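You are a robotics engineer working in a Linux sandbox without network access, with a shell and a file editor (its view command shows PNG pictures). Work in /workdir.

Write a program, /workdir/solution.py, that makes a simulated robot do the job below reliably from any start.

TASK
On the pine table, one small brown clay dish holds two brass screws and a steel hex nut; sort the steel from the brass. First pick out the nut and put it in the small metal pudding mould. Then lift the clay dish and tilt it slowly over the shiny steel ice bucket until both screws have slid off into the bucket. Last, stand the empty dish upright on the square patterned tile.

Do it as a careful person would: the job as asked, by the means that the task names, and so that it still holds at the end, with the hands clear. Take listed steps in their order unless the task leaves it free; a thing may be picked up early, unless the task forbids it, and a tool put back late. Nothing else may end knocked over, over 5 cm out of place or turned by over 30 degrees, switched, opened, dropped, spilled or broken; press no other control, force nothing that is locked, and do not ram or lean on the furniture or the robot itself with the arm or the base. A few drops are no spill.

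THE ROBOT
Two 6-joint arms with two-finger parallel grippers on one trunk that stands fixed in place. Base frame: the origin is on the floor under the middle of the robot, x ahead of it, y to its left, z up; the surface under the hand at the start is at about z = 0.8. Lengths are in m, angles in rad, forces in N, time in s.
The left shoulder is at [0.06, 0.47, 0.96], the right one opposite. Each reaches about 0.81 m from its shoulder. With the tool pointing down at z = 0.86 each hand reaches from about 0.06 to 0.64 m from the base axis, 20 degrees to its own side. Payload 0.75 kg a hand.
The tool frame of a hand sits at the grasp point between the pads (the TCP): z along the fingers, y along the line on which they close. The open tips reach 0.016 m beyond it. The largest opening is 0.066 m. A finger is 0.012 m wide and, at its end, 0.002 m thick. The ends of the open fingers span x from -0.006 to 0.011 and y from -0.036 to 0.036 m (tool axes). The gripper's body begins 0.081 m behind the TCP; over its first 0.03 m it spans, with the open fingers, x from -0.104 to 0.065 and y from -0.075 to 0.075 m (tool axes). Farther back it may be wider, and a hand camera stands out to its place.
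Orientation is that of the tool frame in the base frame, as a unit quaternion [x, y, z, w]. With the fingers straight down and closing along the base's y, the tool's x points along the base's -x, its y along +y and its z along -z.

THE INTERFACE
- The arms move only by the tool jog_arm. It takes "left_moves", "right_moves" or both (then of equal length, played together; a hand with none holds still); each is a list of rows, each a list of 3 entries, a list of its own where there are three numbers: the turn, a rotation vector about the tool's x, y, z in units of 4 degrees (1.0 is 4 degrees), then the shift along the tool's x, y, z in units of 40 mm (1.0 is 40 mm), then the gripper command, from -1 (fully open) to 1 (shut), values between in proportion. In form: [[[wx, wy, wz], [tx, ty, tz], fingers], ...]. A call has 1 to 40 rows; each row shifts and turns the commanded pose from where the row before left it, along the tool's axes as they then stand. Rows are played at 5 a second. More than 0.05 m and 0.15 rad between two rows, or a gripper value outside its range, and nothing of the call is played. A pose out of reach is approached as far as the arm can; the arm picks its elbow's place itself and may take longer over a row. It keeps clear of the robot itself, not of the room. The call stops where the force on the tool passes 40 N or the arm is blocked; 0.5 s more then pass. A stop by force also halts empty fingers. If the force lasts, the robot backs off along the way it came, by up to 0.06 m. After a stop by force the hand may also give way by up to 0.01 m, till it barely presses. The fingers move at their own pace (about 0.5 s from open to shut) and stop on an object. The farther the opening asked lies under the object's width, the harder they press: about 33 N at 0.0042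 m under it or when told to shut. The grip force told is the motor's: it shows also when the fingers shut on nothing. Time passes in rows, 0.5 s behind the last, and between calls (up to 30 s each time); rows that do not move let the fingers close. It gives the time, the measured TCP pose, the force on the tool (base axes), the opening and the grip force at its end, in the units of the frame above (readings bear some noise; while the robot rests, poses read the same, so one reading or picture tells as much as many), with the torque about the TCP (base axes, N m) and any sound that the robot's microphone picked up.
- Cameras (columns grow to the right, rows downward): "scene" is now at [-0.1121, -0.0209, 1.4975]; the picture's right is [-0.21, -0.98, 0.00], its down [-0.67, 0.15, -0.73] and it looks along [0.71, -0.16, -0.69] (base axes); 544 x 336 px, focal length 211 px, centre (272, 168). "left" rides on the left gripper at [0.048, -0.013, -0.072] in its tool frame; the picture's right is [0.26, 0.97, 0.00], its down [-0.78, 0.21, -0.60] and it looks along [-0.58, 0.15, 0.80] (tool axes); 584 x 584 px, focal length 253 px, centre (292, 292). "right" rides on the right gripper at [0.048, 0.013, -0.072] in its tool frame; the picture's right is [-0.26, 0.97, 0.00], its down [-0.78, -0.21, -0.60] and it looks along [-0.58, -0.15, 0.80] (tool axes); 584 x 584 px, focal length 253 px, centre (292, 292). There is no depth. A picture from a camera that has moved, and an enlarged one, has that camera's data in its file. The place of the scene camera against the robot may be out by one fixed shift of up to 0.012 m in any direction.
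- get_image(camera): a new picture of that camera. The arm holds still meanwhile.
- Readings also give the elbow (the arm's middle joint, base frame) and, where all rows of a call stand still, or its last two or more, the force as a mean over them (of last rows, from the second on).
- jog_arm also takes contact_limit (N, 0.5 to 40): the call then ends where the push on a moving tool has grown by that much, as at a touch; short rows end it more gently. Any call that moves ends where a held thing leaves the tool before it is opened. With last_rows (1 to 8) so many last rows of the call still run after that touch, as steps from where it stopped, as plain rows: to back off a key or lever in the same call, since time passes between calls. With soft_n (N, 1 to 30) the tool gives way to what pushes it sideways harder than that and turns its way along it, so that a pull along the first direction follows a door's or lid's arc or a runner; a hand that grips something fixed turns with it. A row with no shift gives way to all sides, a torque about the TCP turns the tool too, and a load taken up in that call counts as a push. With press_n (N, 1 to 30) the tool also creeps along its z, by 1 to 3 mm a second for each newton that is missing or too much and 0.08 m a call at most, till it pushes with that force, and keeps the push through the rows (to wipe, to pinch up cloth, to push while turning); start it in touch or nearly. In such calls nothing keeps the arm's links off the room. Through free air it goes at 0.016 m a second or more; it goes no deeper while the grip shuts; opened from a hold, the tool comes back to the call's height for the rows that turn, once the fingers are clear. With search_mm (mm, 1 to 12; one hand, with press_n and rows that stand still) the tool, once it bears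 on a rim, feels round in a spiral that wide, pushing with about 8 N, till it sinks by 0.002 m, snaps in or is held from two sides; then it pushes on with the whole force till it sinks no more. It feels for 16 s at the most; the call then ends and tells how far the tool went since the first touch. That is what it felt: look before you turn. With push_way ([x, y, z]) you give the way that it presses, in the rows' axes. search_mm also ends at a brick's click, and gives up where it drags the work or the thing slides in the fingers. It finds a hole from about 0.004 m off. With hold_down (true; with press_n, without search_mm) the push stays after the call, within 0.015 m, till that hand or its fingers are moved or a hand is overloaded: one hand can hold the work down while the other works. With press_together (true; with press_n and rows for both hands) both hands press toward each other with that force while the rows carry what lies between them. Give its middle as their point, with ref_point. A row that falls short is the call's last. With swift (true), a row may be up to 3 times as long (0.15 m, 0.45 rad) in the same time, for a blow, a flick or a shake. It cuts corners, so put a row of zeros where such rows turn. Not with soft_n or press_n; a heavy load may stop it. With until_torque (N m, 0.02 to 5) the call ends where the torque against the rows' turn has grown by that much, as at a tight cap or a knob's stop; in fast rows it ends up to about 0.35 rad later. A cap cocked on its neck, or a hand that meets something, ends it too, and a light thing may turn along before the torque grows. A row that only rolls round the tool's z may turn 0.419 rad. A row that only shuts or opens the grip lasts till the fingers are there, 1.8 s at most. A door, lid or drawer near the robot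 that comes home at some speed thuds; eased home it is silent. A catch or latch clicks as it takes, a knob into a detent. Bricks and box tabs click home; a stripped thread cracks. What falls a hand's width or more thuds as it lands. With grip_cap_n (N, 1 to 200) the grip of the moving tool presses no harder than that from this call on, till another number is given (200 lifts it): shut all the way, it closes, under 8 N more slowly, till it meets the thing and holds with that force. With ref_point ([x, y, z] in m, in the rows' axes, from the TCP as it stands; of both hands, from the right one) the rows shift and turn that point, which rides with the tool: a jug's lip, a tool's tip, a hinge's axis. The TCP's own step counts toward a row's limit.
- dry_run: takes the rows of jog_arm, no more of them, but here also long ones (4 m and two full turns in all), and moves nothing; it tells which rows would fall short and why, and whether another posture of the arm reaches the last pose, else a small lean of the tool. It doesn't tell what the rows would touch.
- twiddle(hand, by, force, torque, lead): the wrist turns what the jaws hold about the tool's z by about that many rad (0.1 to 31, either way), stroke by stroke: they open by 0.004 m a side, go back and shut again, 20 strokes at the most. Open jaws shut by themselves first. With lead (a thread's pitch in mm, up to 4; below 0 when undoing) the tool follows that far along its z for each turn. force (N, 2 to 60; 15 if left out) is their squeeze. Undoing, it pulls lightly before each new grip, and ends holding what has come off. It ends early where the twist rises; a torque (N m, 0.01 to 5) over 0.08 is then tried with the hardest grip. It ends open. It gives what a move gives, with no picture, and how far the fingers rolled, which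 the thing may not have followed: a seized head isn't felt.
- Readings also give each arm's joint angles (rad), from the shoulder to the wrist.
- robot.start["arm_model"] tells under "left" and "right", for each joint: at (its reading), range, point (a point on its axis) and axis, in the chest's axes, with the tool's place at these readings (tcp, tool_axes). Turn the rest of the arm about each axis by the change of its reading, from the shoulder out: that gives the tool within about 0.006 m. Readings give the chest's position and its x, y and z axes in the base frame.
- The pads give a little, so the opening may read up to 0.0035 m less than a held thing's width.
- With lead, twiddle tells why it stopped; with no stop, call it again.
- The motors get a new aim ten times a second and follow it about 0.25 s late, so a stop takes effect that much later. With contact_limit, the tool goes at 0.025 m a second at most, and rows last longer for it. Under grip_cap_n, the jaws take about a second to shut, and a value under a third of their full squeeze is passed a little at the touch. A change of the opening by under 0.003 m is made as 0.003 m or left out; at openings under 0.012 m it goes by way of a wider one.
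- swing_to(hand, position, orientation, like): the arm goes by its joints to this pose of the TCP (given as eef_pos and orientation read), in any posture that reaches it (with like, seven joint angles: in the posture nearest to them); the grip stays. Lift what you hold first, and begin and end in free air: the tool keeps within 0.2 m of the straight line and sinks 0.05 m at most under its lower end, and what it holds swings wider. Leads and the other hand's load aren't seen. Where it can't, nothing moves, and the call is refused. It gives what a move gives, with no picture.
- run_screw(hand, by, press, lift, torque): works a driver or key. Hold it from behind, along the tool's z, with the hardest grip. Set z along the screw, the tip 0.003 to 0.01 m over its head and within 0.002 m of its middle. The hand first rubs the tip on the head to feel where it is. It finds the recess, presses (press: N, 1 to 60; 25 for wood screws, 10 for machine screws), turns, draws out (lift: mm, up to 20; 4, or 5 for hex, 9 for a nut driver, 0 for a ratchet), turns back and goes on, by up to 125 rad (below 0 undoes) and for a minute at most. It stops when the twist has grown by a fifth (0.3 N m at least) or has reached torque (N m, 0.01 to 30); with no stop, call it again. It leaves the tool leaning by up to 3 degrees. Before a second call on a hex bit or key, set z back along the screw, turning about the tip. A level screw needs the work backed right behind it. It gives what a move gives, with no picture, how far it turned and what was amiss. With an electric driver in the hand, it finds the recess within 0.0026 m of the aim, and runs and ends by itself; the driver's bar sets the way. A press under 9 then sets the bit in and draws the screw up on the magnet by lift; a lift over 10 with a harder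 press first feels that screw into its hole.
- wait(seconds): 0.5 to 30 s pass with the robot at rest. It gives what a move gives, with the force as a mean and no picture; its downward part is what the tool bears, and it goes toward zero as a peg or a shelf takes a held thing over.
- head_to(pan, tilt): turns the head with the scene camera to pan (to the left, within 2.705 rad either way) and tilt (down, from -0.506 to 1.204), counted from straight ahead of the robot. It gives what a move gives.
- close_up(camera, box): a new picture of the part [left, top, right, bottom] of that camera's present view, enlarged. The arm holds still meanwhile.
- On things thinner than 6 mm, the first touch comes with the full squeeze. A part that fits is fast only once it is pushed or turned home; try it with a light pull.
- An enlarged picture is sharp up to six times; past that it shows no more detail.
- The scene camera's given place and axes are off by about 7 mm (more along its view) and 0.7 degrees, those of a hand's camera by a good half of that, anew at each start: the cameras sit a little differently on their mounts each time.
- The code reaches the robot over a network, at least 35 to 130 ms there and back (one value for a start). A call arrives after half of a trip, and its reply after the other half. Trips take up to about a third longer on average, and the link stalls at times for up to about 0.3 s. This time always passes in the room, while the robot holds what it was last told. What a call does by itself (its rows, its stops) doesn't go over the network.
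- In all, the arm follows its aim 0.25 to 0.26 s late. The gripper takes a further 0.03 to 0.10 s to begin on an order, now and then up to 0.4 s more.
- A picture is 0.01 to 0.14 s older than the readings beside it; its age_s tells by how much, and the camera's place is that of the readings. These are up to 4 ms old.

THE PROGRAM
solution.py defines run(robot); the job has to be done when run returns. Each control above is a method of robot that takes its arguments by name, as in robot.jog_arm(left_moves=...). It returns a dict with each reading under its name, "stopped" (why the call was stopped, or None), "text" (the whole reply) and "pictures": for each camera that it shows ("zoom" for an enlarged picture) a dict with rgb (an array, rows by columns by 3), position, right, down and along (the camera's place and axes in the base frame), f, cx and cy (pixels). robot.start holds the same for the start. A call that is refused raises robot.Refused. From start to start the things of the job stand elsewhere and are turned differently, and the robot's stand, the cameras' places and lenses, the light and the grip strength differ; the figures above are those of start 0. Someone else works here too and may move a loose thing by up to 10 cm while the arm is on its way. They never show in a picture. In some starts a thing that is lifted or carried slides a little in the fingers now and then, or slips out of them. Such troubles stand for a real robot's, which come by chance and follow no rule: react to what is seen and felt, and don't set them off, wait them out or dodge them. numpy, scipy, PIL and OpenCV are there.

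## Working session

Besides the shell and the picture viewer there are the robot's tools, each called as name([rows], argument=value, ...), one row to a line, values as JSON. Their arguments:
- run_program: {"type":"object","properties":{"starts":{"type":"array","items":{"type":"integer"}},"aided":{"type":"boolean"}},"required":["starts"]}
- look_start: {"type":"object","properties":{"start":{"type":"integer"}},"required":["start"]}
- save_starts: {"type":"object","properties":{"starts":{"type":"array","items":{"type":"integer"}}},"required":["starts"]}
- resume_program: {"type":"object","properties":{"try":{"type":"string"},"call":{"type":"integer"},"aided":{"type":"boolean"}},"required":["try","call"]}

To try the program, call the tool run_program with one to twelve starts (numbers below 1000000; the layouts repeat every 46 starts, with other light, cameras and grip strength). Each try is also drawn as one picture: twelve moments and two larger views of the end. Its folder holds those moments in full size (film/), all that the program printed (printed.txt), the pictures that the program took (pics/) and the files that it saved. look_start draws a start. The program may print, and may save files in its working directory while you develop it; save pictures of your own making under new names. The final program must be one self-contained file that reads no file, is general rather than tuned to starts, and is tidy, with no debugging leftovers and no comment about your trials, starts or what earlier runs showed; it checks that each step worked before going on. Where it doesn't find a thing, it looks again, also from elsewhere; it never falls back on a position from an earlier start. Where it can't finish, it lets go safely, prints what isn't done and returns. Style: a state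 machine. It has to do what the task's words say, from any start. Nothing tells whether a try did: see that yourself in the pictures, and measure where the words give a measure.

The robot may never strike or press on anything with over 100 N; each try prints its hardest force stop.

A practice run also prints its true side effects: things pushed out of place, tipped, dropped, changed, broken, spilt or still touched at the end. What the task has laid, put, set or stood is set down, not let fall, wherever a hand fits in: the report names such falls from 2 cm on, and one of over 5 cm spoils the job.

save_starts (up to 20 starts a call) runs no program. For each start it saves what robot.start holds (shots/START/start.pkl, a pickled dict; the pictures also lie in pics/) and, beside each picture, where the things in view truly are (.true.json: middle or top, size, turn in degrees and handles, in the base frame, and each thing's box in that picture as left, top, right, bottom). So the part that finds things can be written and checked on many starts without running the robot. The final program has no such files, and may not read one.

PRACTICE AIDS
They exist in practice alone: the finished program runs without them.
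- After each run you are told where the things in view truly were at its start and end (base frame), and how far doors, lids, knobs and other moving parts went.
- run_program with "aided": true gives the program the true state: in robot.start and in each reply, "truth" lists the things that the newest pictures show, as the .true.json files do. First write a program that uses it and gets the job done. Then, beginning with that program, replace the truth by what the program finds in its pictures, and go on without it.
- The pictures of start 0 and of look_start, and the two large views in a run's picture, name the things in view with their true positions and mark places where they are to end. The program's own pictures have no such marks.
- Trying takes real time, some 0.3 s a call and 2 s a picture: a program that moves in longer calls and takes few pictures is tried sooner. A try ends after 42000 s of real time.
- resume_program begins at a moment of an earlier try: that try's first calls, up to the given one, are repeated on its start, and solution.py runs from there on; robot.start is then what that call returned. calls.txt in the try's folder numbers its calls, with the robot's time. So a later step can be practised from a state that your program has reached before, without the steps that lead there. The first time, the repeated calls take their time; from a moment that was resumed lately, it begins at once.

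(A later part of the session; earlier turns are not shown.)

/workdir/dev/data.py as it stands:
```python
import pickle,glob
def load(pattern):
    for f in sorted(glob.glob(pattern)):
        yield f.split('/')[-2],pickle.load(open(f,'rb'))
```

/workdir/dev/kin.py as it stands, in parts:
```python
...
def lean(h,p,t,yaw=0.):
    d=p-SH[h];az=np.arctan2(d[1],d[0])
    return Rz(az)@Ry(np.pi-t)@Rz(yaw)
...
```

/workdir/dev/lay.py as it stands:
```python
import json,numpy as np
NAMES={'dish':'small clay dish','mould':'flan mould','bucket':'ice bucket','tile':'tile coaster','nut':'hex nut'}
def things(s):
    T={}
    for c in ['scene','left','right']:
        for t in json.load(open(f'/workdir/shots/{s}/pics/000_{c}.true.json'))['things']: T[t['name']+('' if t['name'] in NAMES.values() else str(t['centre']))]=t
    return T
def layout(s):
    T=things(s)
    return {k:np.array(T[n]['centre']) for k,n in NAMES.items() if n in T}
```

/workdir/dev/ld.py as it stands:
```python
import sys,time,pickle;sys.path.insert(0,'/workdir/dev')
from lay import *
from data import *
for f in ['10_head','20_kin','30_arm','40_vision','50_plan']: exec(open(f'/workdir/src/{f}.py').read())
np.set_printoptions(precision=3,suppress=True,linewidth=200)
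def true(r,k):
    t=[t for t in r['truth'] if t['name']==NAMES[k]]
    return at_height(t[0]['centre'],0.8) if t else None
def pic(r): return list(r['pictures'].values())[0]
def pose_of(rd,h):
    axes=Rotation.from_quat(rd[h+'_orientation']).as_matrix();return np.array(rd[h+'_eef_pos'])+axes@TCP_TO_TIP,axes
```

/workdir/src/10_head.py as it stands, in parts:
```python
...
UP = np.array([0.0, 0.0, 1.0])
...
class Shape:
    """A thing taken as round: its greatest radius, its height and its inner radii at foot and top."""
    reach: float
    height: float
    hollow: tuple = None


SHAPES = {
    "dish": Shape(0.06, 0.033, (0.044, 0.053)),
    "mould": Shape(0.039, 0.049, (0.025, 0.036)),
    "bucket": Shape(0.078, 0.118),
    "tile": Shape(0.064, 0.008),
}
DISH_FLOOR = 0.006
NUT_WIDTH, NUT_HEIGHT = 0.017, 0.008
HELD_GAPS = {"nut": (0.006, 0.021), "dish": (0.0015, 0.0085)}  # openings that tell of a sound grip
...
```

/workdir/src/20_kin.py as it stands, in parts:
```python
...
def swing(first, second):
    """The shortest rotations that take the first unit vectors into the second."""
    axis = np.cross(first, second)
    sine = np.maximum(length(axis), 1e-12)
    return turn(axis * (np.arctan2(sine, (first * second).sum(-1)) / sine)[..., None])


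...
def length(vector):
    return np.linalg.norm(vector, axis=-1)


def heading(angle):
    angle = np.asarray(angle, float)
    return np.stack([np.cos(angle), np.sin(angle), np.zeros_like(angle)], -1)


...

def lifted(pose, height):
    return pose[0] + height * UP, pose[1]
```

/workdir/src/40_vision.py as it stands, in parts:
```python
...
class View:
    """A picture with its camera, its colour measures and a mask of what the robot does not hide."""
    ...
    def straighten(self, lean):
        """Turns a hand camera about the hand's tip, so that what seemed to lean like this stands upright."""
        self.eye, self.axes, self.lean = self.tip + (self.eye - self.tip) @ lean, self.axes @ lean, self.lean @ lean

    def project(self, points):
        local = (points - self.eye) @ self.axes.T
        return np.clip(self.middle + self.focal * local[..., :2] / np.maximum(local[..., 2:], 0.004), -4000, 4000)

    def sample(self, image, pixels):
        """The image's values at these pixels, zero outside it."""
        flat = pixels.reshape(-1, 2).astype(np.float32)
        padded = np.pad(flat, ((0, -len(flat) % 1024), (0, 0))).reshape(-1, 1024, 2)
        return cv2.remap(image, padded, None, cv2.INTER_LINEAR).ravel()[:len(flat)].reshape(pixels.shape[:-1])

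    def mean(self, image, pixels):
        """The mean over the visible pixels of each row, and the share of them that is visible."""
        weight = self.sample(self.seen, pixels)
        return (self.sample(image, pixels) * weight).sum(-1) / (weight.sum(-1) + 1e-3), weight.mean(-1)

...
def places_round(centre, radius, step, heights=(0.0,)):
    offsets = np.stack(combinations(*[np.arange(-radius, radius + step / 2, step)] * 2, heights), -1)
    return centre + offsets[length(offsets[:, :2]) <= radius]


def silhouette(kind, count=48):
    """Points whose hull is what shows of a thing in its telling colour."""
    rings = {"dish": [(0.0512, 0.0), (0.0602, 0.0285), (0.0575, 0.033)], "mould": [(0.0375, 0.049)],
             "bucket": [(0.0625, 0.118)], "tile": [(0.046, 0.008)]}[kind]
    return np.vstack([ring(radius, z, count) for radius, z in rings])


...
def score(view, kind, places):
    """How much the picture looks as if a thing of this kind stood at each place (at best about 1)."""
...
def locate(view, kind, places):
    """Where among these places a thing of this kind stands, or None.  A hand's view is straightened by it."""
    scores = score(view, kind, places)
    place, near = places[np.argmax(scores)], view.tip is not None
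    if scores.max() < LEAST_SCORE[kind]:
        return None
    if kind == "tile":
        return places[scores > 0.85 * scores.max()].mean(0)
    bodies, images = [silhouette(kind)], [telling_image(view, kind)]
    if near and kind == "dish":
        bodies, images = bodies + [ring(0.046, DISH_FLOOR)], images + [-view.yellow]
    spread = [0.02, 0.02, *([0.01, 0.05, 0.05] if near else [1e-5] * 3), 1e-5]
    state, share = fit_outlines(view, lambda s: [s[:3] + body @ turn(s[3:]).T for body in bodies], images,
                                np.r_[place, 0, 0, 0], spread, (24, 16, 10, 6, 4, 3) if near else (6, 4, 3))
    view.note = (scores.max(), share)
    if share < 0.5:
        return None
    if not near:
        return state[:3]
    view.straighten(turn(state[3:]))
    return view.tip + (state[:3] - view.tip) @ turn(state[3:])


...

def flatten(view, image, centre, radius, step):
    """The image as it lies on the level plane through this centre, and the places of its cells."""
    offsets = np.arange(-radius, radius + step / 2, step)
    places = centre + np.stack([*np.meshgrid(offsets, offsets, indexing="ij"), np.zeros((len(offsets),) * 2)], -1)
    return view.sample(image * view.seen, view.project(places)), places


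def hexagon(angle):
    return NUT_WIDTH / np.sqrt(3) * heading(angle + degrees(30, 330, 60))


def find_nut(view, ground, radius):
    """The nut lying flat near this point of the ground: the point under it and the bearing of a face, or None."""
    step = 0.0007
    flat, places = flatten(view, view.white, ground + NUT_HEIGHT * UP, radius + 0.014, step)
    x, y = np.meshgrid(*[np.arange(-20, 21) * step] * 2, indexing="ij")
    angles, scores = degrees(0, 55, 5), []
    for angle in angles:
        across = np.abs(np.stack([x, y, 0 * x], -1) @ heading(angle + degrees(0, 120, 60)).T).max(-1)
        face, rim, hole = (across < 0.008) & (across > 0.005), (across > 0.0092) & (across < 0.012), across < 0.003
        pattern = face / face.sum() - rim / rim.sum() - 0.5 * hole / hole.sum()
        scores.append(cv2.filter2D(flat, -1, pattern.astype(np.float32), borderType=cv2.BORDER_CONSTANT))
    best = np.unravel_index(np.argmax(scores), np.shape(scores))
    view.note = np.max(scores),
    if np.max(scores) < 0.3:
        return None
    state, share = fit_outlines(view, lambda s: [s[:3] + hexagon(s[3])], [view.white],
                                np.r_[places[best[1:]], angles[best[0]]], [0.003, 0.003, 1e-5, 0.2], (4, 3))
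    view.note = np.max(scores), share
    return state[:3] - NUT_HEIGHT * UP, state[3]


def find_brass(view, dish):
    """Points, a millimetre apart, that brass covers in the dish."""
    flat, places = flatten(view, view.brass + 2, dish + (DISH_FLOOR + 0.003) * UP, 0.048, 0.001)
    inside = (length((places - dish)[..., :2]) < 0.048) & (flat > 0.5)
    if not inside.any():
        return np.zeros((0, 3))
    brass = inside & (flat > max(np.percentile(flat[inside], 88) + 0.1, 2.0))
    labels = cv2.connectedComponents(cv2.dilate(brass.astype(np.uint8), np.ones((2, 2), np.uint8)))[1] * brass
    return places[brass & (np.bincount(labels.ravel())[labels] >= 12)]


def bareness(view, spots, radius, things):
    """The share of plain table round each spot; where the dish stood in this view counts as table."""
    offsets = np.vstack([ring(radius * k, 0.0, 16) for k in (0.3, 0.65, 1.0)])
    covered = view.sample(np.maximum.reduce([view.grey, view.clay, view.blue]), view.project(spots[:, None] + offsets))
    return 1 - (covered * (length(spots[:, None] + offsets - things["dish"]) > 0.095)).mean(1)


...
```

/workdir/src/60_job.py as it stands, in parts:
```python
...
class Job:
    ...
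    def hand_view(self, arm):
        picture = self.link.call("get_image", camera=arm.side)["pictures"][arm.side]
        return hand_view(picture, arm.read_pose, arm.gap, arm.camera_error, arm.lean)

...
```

View /workdir/runs/013_start4/film.png

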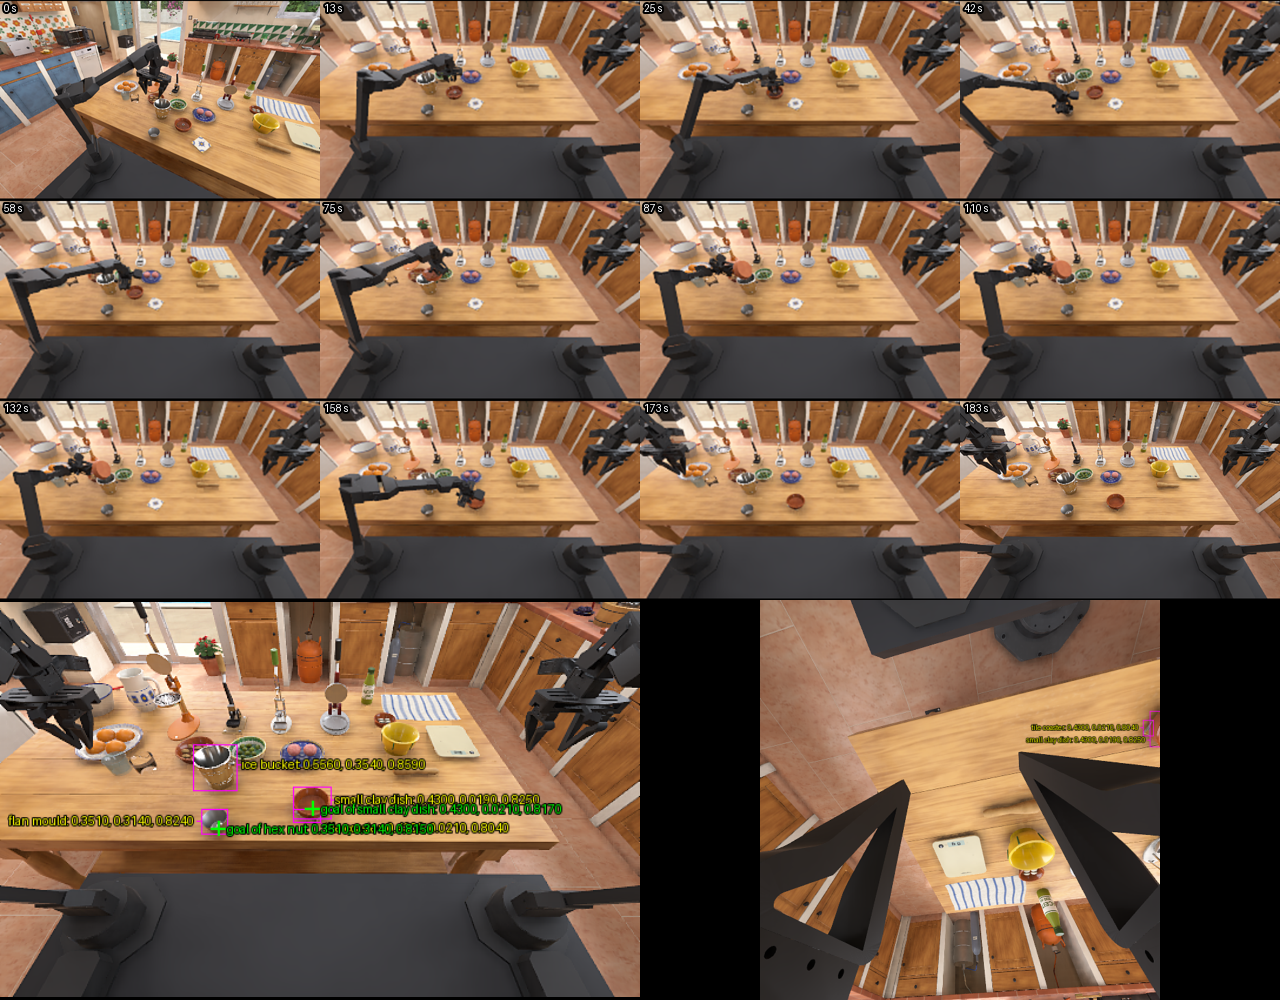

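```bash
cd /workdir && ls runs/013_start8/pics/*.png | tr '\n' ' ' | sed 's#runs/013_start8/pics/##g'; cat > sh.py <<'E'
import sys,pickle,cv2,numpy as np,subprocess
run=sys.argv[1];cols=sys.argv[2];sc=sys.argv[3]
D={d['n']:d for d in pickle.load(open(f'runs/{run}/log.pkl','rb'))}
fs=[]
for n in sys.argv[4:]:
    p=list(D[int(n)]['r']['pictures'].values())[0];f=f'v/{n}.png';cv2.imwrite(f,p['rgb'][...,::-1]);fs.append(f)
subprocess.run(['python','mont.py','v/a.png',cols,sc]+fs)
E
python - <<'E'
import pickle
for s in (4,8):
    print([(d['n'],d['cam'][0]) for d in pickle.load(open(f'/workdir/runs/013_start{s}/log.pkl','rb')) if d['cam']!='scene'])
E
cat mont.py
```

```text
000_left.png 000_right.png 000_scene.png 002_left.png 005_right.png 007_scene.png 008_zoom.png 009_zoom.png 010_zoom.png 011_zoom.png 012_zoom.png 013_zoom.png 017_zoom.png 018_zoom.png 019_zoom.png 020_zoom.png 021_left.png 024_left.png 040_scene.png 041_zoom.png 042_zoom.png 043_zoom.png 044_zoom.png 045_zoom.png 046_zoom.png 050_zoom.png 051_zoom.png 052_zoom.png 053_zoom.png 054_left.png 057_left.png 060_left.png 071_zoom.png 072_zoom.png 073_zoom.png 074_zoom.png 075_left.png 078_left.png 085_left.png 089_scene.png 090_zoom.png 091_zoom.png 092_zoom.png 093_zoom.png 094_zoom.png 095_zoom.png 099_zoom.png 100_zoom.png 101_zoom.png 102_zoom.png 103_left.png 105_left.png 113_left.png 114_zoom.png 116_zoom.png 120_left.png 121_zoom.png 123_zoom.png 126_left.png 127_zoom.png 130_zoom.png 133_left.png 134_zoom.png 136_zoom.png [(2, 'l'), (4, 'r'), (19, 'l'), (22, 'l'), (35, 'l'), (37, 'l'), (42, 'l'), (58, 'l'), (60, 'l'), (66, 'l'), (75, 'l'), (77, 'l'), (86, 'l'), (88, 'l'), (97, 'l'), (98, 'l')]
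[(2, 'l'), (4, 'r'), (19, 'l'), (22, 'l'), (47, 'l'), (50, 'l'), (52, 'l'), (65, 'l'), (68, 'l'), (73, 'l'), (89, 'l'), (91, 'l'), (97, 'l'), (103, 'l'), (109, 'l'), (115, 'l')]
import cv2,numpy as np,sys
def mont(files,out,cols,scale=1.0):
    ims=[cv2.imread(f) for f in files]
    ims=[cv2.resize(i,None,fx=scale,fy=scale,interpolation=cv2.INTER_AREA if scale<1 else cv2.INTER_CUBIC) for i in ims]
    h=max(i.shape[0] for i in ims);w=max(i.shape[1] for i in ims)
    rows=(len(ims)+cols-1)//cols
    M=np.zeros((rows*h,cols*w,3),np.uint8)
    for k,i in enumerate(ims):
        r,c=divmod(k,cols);M[r*h:r*h+i.shape[0],c*w:c*w+i.shape[1]]=i
        cv2.putText(M,'/'.join(files[k].split('/')[-3:]).replace('pics/',''),(c*w+3,r*h+14),0,0.45,(0,255,255),1)
    cv2.imwrite(out,M)
if __name__=='__main__':
    mont(sys.argv[4:],sys.argv[1],int(sys.argv[2]),float(sys.argv[3]))
```

```bash
cd /workdir && python sh.py 013_start8 3 0.9 19 22 50 52 97 103
```

```text
(no output)
```

View /workdir/v/a.png

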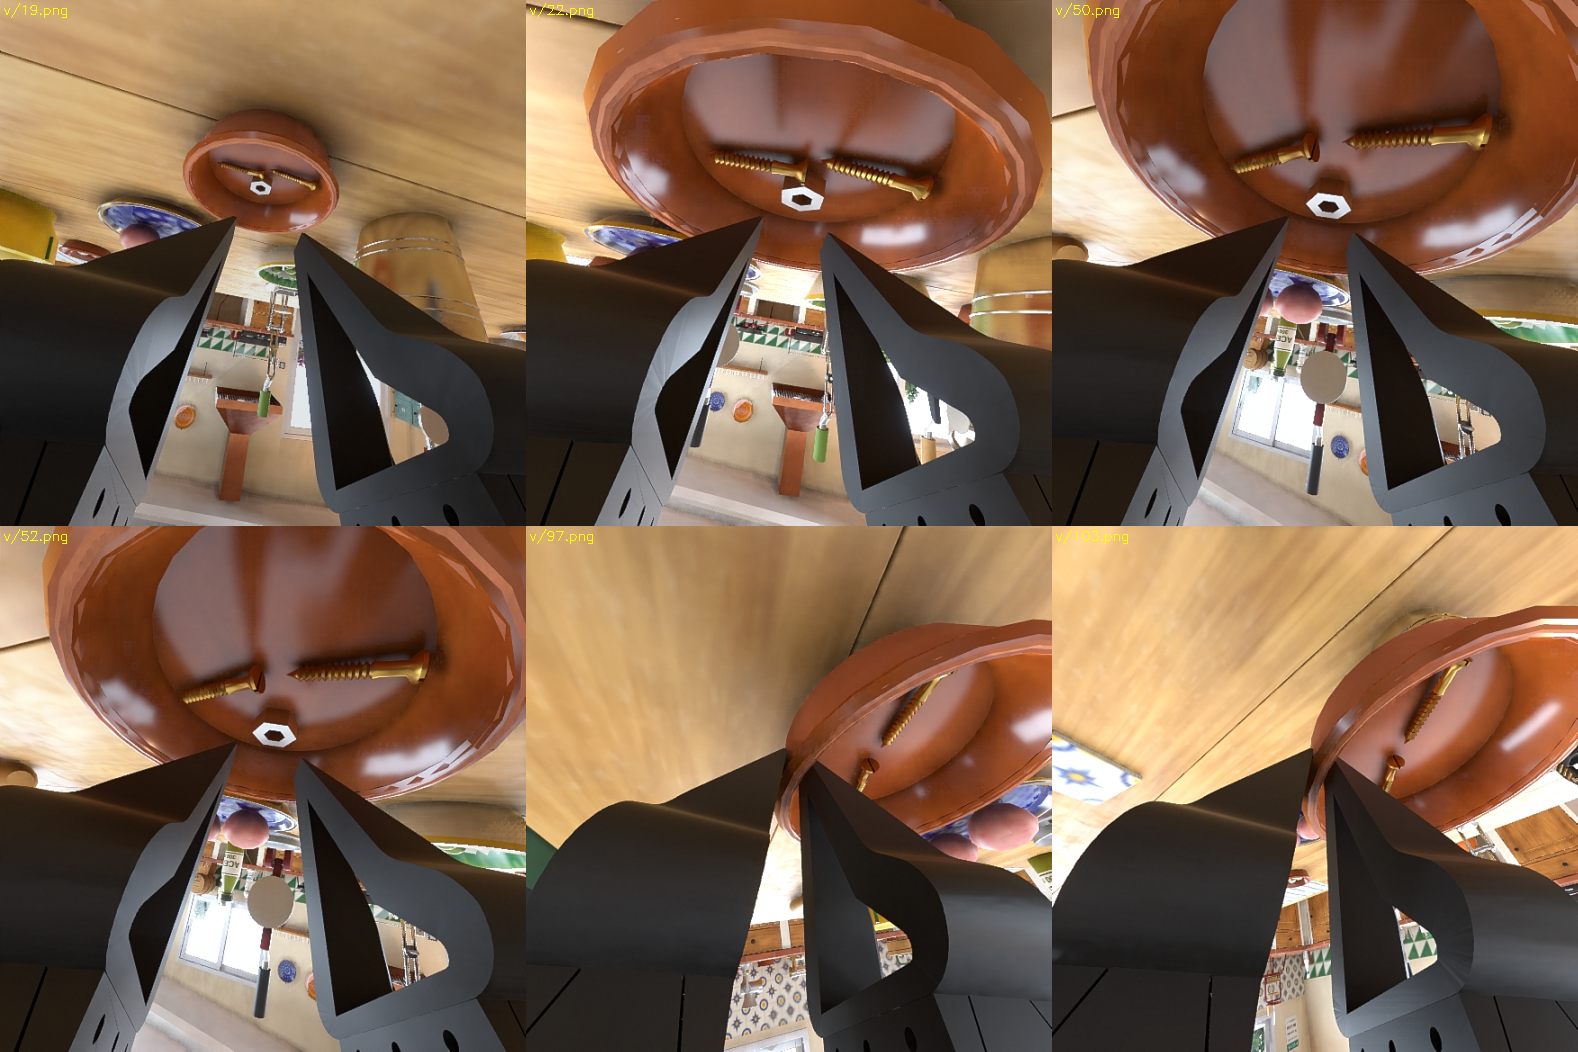

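```bash
cd /workdir && python sh.py 013_start8 3 1 17 63 87 98 100 104; cp v/a.png v/b.png; python sh.py 013_start4 3 0.9 75 86 97 112 113 114
```

```text
(no output)
```

View /workdir/v/b.png

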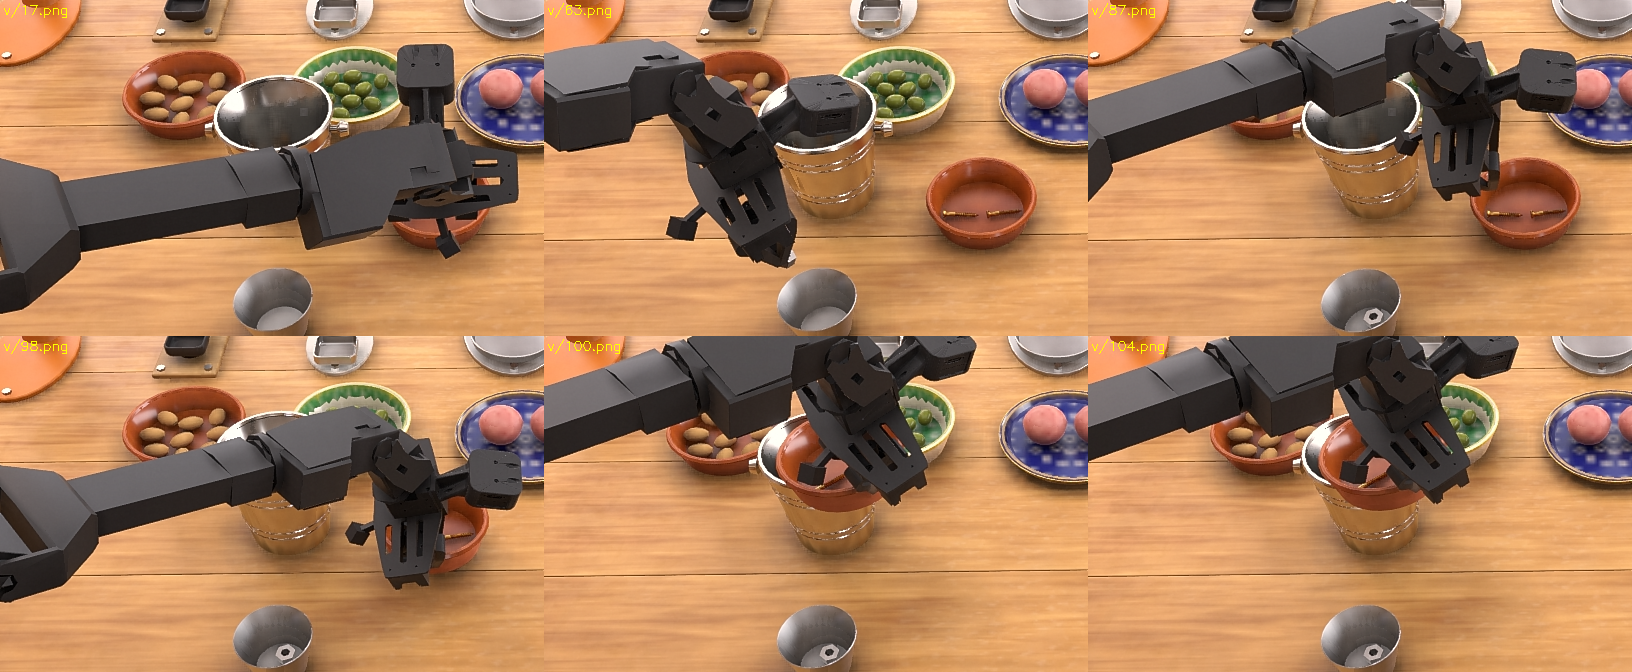

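View /workdir/v/a.png

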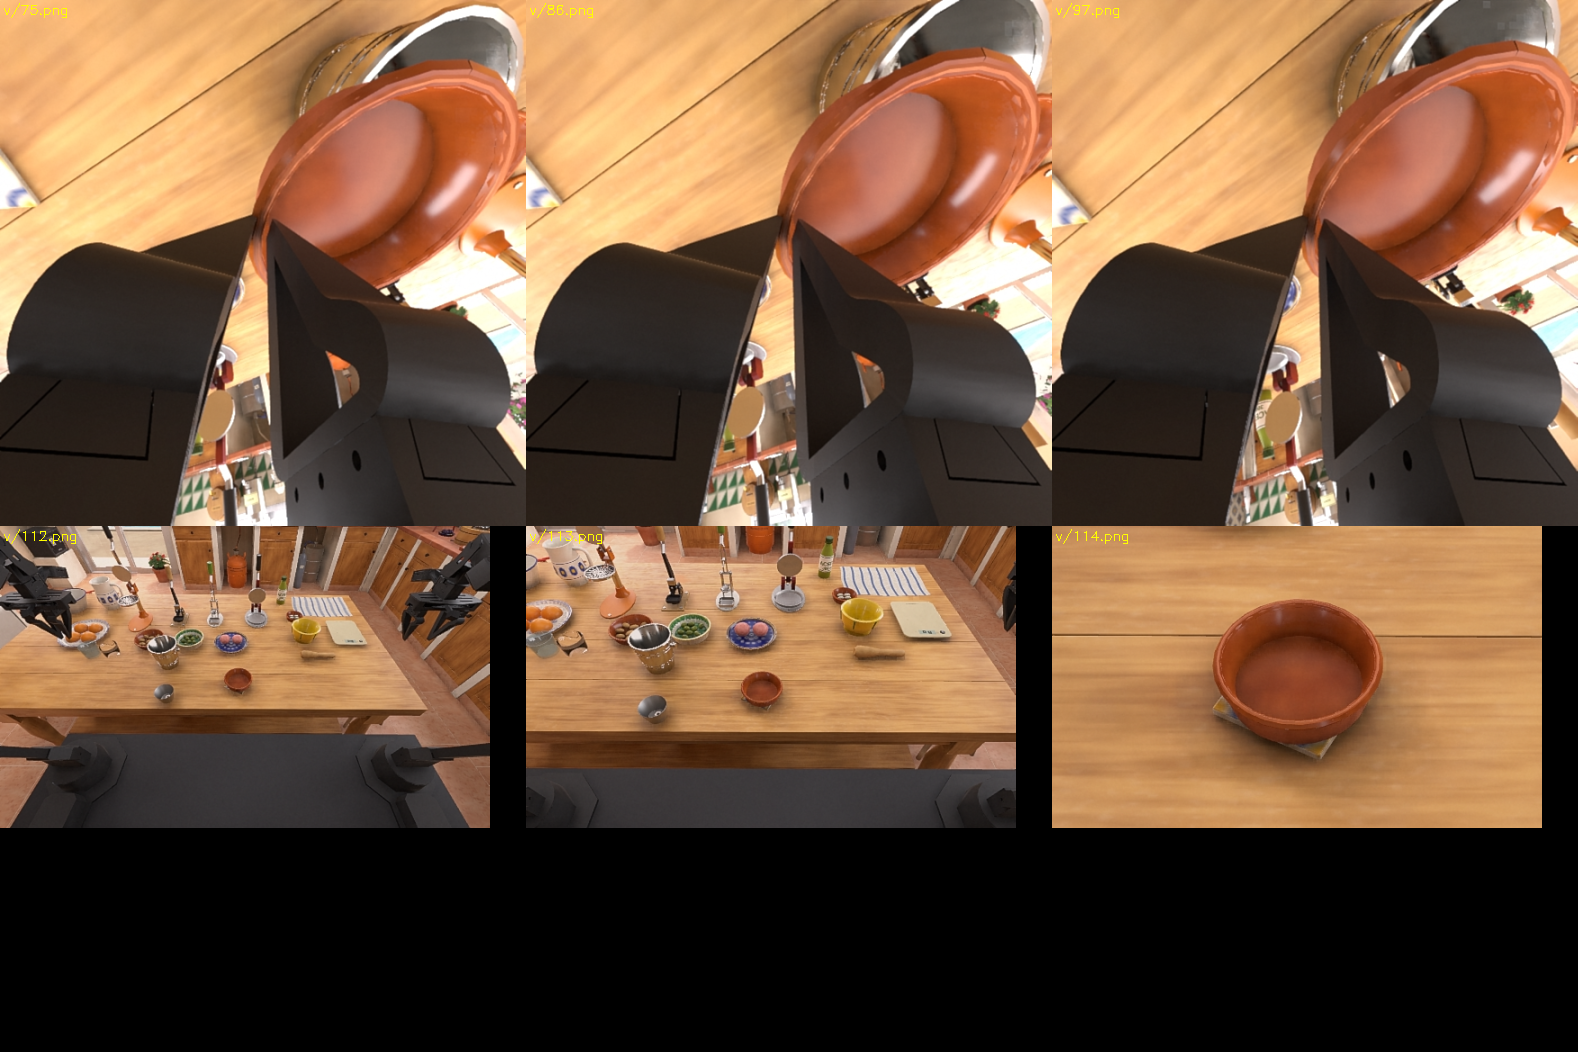

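```bash
cd /workdir && cat >> dev/ld.py <<'E'
def run_data(run): return {d['n']:d for d in pickle.load(open(f'/workdir/runs/{run}/log.pkl','rb'))}
def hview(d):
    h=d['cam'];a=d['arms'][h];return hand_view(pic(d['r']),pose_of(d['rd'],h),d['rd'][h+'_finger_gap'],a['err'],a['lean'])
def bgr(d): return np.ascontiguousarray(pic(d['r'])['rgb'][...,::-1])
def dots(im,v,pts,col=(0,255,0),r=1):
    for p in v.project(np.reshape(pts,(-1,3))): cv2.circle(im,tuple(p.round().astype(int).tolist()),r,col,-1)
def show(ims,cols,f='/workdir/v/a.png',scale=1):
    ims=[np.dstack([(np.clip(i,0,1)*255).astype(np.uint8)]*3) if i.ndim==2 else i for i in ims]
    ims=[cv2.resize(i,None,fx=scale,fy=scale,interpolation=cv2.INTER_AREA) for i in ims]
    h=max(i.shape[0] for i in ims);w=max(i.shape[1] for i in ims);M=np.zeros((-(-len(ims)//cols)*h,cols*w,3),np.uint8)
    for k,i in enumerate(ims): M[k//cols*h:k//cols*h+i.shape[0],k%cols*w:k%cols*w+i.shape[1]]=i
    cv2.imwrite(f,M)
E
cat > t18.py <<'E'
exec(open('dev/ld.py').read())
D=run_data('013_start4')
d=D[114];v=View(pic(d['r']));c=d['things']['dish']
pl=places_round(c,0.04,0.004);print(score(v,'dish',pl).max(),locate(v,'dish',pl),getattr(v,'note',0))
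ims=[]
im=bgr(d);dots(im,v,c+silhouette('dish'));ims+=[im,v.clay]
for n in (75,86):
    d=D[n];v=hview(d);a=d['arms']['left'];hold=a['hold'];rp=pose_of(d['rd'],'left')
    v.straighten(swing(UP,a['lean'].T@rp[1]@hold[1][2]));axes=v.lean.T@rp[1]
    e=v.tip-axes@hold[1].T@hold[0];p=locate(v,'dish',places_round(e,0.012,0.003,(-0.008,-0.004,0,0.004)))
    b=find_brass(v,p);im=bgr(d);dots(im,v,b);dots(im,v,p+silhouette('dish'),(255,0,0));ims.append(im)
ims+=[bgr(D[42]),bgr(run_data('013_start8')[73])]
show(ims,3,scale=0.9)
E
python t18.py
```

```text
0.9468243 None (np.float32(0.9468243), np.float64(0.47619047619047616))
```

View /workdir/v/a.png

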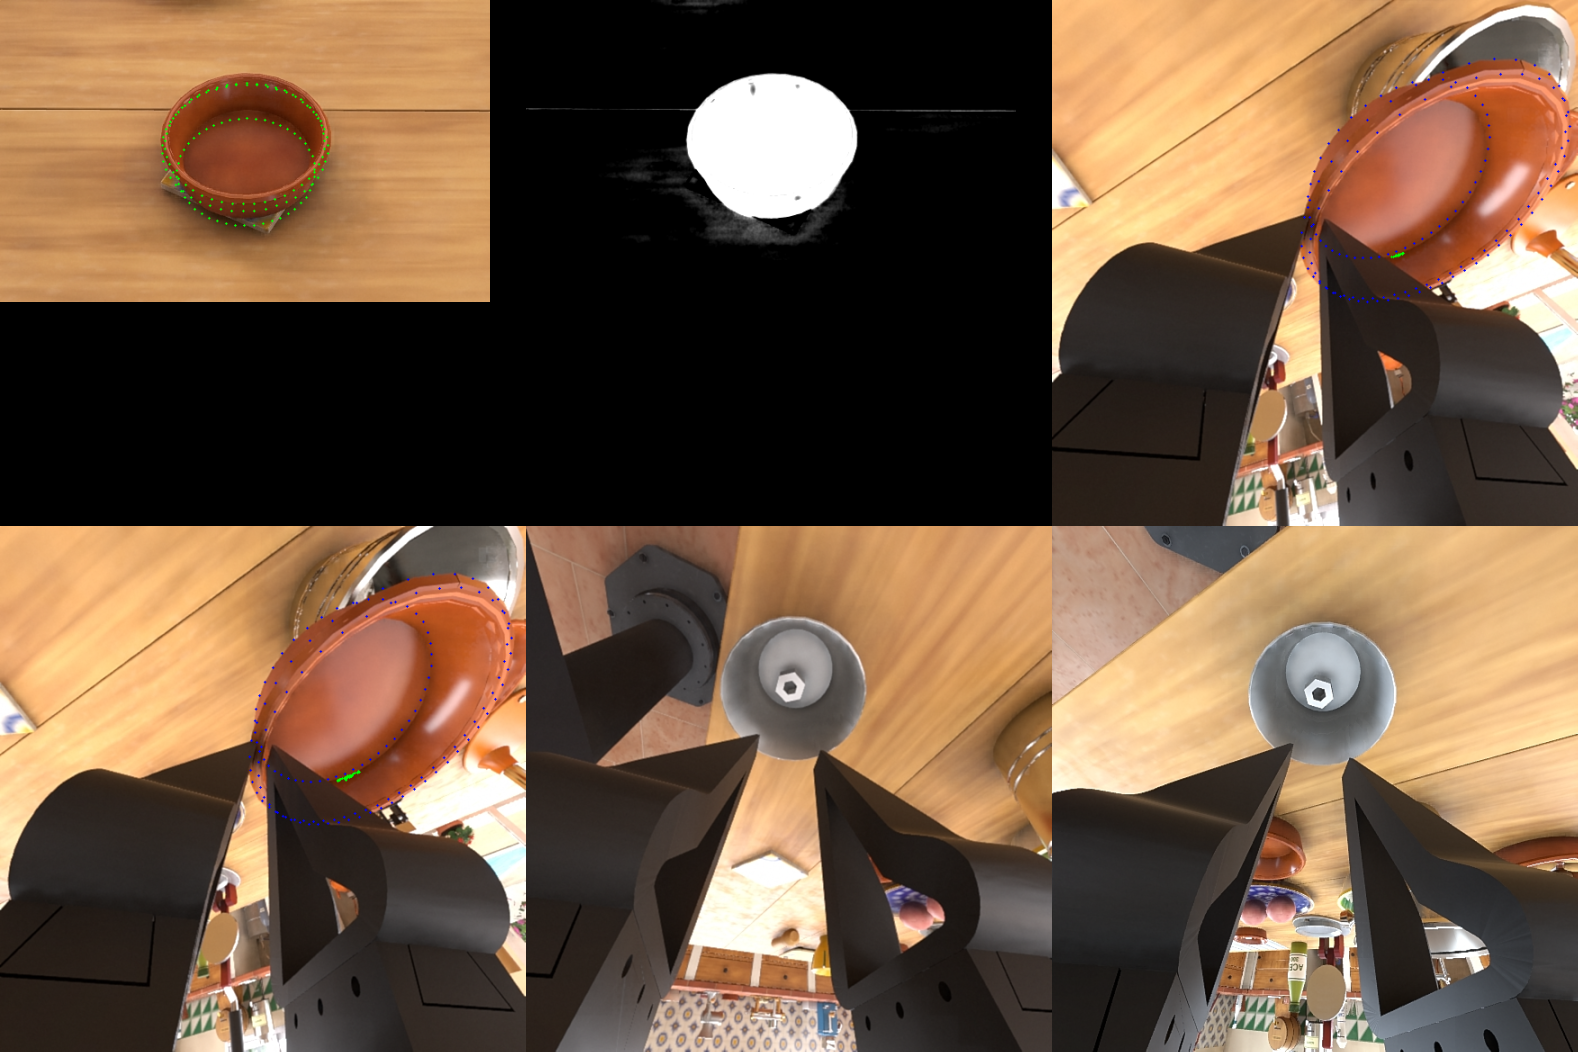

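```bash
cd /workdir && python - <<'E'
s=open('src/40_vision.py').read()
s=s.replace('''    def mean(self, image, pixels):''','''    def at(self, image, points):
        return self.sample(image, self.project(points))

    def crossing(self, points, z):
        """Where the lines of sight to these points cross a height."""
        return self.eye + (points - self.eye) * (z - self.eye[2]) / (points[..., 2:] - self.eye[2])

    def covers(self, place, radius, height, points):
        """Which of the points are in line with an upright cylinder."""
        crossings = [self.crossing(points, place[2] + z) for z in np.linspace(0, height, 8)]
        return level(np.array(crossings) - place).min(0) < radius

    def mean(self, image, pixels):''')
s=s.replace('''    spread = [0.02, 0.02, *([0.01, 0.05, 0.05] if near else [1e-5] * 3), 1e-5]
''','''    spread = [0.02, 0.02, 0.01, *([0.05] * 2 if near else [1e-5] * 2), 1e-5]
''')
s=s.replace('''    if not near:
        return state[:3]
''','''    if not near:
        middle = bodies[0][:, 2].mean() * UP
        return view.crossing(state[:3] + middle, place[2] + middle[2]) - middle
''')
old=s[s.index('def flatten('):s.index('def hexagon')]
s=s.replace(old,'''def level_grid(centre, radius, step=0.001):
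    offsets = np.arange(-radius, radius + step / 2, step)
    return centre + np.stack([*np.meshgrid(offsets, offsets, indexing="ij"), np.zeros((len(offsets),) * 2)], -1)


def shrunk(mask, cells):
    return cv2.erode(mask.astype(np.uint8), np.ones((cells, cells), np.uint8)) > 0


def resemblance(view, earlier, kind, place):
    """How well what the dark arms and the dish leave in sight of a thing matches an earlier view (1 if nothing does)."""
    height, radius = SHAPES[kind].height, level(silhouette(kind)).max()
    cells = level_grid(place + height / 2 * UP, radius + height * 0.7)
    free, details = view.covers(place, radius, height, cells), []
    for each in (view, earlier):
        hiding = np.maximum(each.grey * (each.light < -0.3), each.clay * (kind != "dish"))
        free &= shrunk(shrunk(each.at(hiding, cells) > 0.5, 6) == 0, 20)
        light = each.at(each.light, cells)
        details.append(cv2.GaussianBlur(light, (0, 0), 1.5) - cv2.GaussianBlur(light, (0, 0), 4))
    view.note = free.sum(), details, free
    return np.corrcoef(details[0][free], details[1][free])[0, 1] if free.sum() > 500 else 1.0


''')
s=s.replace('''    flat, places = flatten(view, view.white, ground + NUT_HEIGHT * UP, radius + 0.014, step)
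''','''    places = level_grid(ground + NUT_HEIGHT * UP, radius + 0.014, step)
    flat = view.at(view.white * view.seen, places)
''')
old=s[s.index('def find_brass('):s.index('def bareness')]
s=s.replace(old,'''def floor_in_sight(view, kind, place):
    """A millimetre grid just over a vessel's floor, and which of its cells the camera sees through the mouth."""
    shape = SHAPES[kind]
    cells = level_grid(place + (shape.floor + 0.003) * UP, shape.hollow[1])
    through = level(view.crossing(cells, place[2] + shape.height) - place) < shape.hollow[1] - 0.001
    return cells, through & (level(cells - place) < shape.hollow[0] + 0.003) & (view.at(view.seen, cells) > 0.99)


def find_brass(view, dish):
    """Points, a millimetre apart, that brass covers in the dish."""
    cells, in_sight = floor_in_sight(view, "dish", dish)
    flat = view.at(view.brass, cells)
    brass = in_sight & (flat > max(np.percentile(flat[in_sight], 88) + 0.1 if in_sight.any() else 0.0, 0.0))
    labels = cv2.connectedComponents(cv2.dilate(brass.astype(np.uint8), np.ones((2, 2), np.uint8)))[1] * brass
    return cells[brass & (np.bincount(labels.ravel())[labels] >= 40)]


def floor_contrast(view, mould):
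    """How much darker the darkest spot on the mould's floor is than the rest; a nut's hole and shadow make it high."""
    cells, in_sight = floor_in_sight(view, "mould", mould)
    light = view.at(view.light, cells[shrunk(in_sight, 7)])
    return np.percentile(light, 70) - np.percentile(light, 2) if len(light) > 100 else 0.0


''')
open('src/40_vision.py','w').write(s)
s=open('src/20_kin.py').read()
s=s.replace('''def heading(angle):''','''def level(vector):
    """The length of a vector's level part."""
    return length(vector[..., :2])


def heading(angle):''').replace("\n\n\n\ndef lifted","\n\n\ndef lifted")
open('src/20_kin.py','w').write(s)
s=open('src/10_head.py').read()
s=s.replace('''its height and its inner radii at foot and top."""''','''its height, its inner radii at foot and top, its floor."""''')
s=s.replace("    hollow: tuple = None\n","    hollow: tuple = None\n    floor: float = 0.0\n")
s=s.replace("(0.044, 0.053)),","(0.044, 0.053), 0.006),").replace("(0.025, 0.036)),","(0.025, 0.036), 0.004),").replace("DISH_FLOOR = 0.006\n",'DISH_FLOOR = SHAPES["dish"].floor\n').replace("0.0085","0.0095")
open('src/10_head.py','w').write(s)
E
cat > t18.py <<'E'
exec(open('dev/ld.py').read())
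D=run_data('013_start4')
d=D[114];v=View(pic(d['r']));c=d['things']['dish']
pl=places_round(c,0.04,0.004);p=locate(v,'dish',pl);print(p,v.note)
cells=level_grid(p,0.1)
ims=[np.dstack([v.at(pic(d['r'])['rgb'][...,k].copy(),cells) for k in (2,1,0)]),v.at(v.grey,cells),v.at(v.yellow,cells),v.at(v.light,cells)+1.5,v.covers(p,0.06,0.033,cells)*1.0]
E8=run_data('013_start8')
for run,n in ((D,42),(E8,73),(D,37),(E8,68)):
    d=run[n];v=hview(d);a=d['arms']['left'];p=locate(v,'mould',places_round(d['things']['mould']+a['offset'],0.03,0.003));print(n,floor_contrast(v,p))
ref=View(pic(E8[82-2]['r'])) 
for n in range(76,83): print(n,E8[n]['cam'],pic(E8[n]['r'])['f'])
for n in (17,63,87,98,100,104):
    d=E8[n];v=View(pic(d['r']));b=d['things']['bucket']
    r=resemblance(v,ref,'bucket',b);nt=v.note
    rs=[]
    for sh in ([0.01,0,0],[0,0.01,0],[0.02,0,0],[0,0.02,0],[-0.02,0,0],[-0.05,0,0],[0,-0.05,0]):
        v2=View(pic(d['r']));v2.eye=v2.eye+sh;ref.eye=ref.eye;rs.append(resemblance(v2,ref,'bucket',b) if 0 else 0)
        r2=View(pic(E8[80]['r']));r2.eye=r2.eye+sh;rs[-1]=resemblance(v,r2,'bucket',b)
    print(n,round(r,2),nt[0],np.round(rs,2));ims.append(0.5+3*nt[1][0]*nt[2])
ims.append(0.5+3*nt[1][1])
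show(ims,6,scale=0.9)
E
python t18.py
```

```text
[0.457 0.028 0.8  ] (np.float32(0.9468243), np.float64(0.963302752293578))
42 0.7388277
73 1.0193026
37 0.52406764
68 0.85982674
76 scene 237.9
77 scene 326.8
78 scene 1422.1
79 scene 1422.1
80 scene 1211.1
81 scene 1422.1
82 scene 1422.1
17 0.84 1849 [ 0.   -0.11  0.02  0.18 -0.    0.1  -0.02]
63 0.84 11814 [ 0.15  0.11 -0.02  0.13  0.   -0.02 -0.02]
87 0.85 12128 [ 0.   -0.08 -0.01  0.06 -0.01 -0.05 -0.08]
98 0.69 9321 [ 0.06  0.01  0.01  0.07 -0.02 -0.04  0.04]
100 0.85 9261 [ 0.2   0.01  0.04  0.   -0.   -0.04  0.07]
104 0.78 9503 [ 0.16  0.01  0.07  0.03 -0.03 -0.03  0.03]
```

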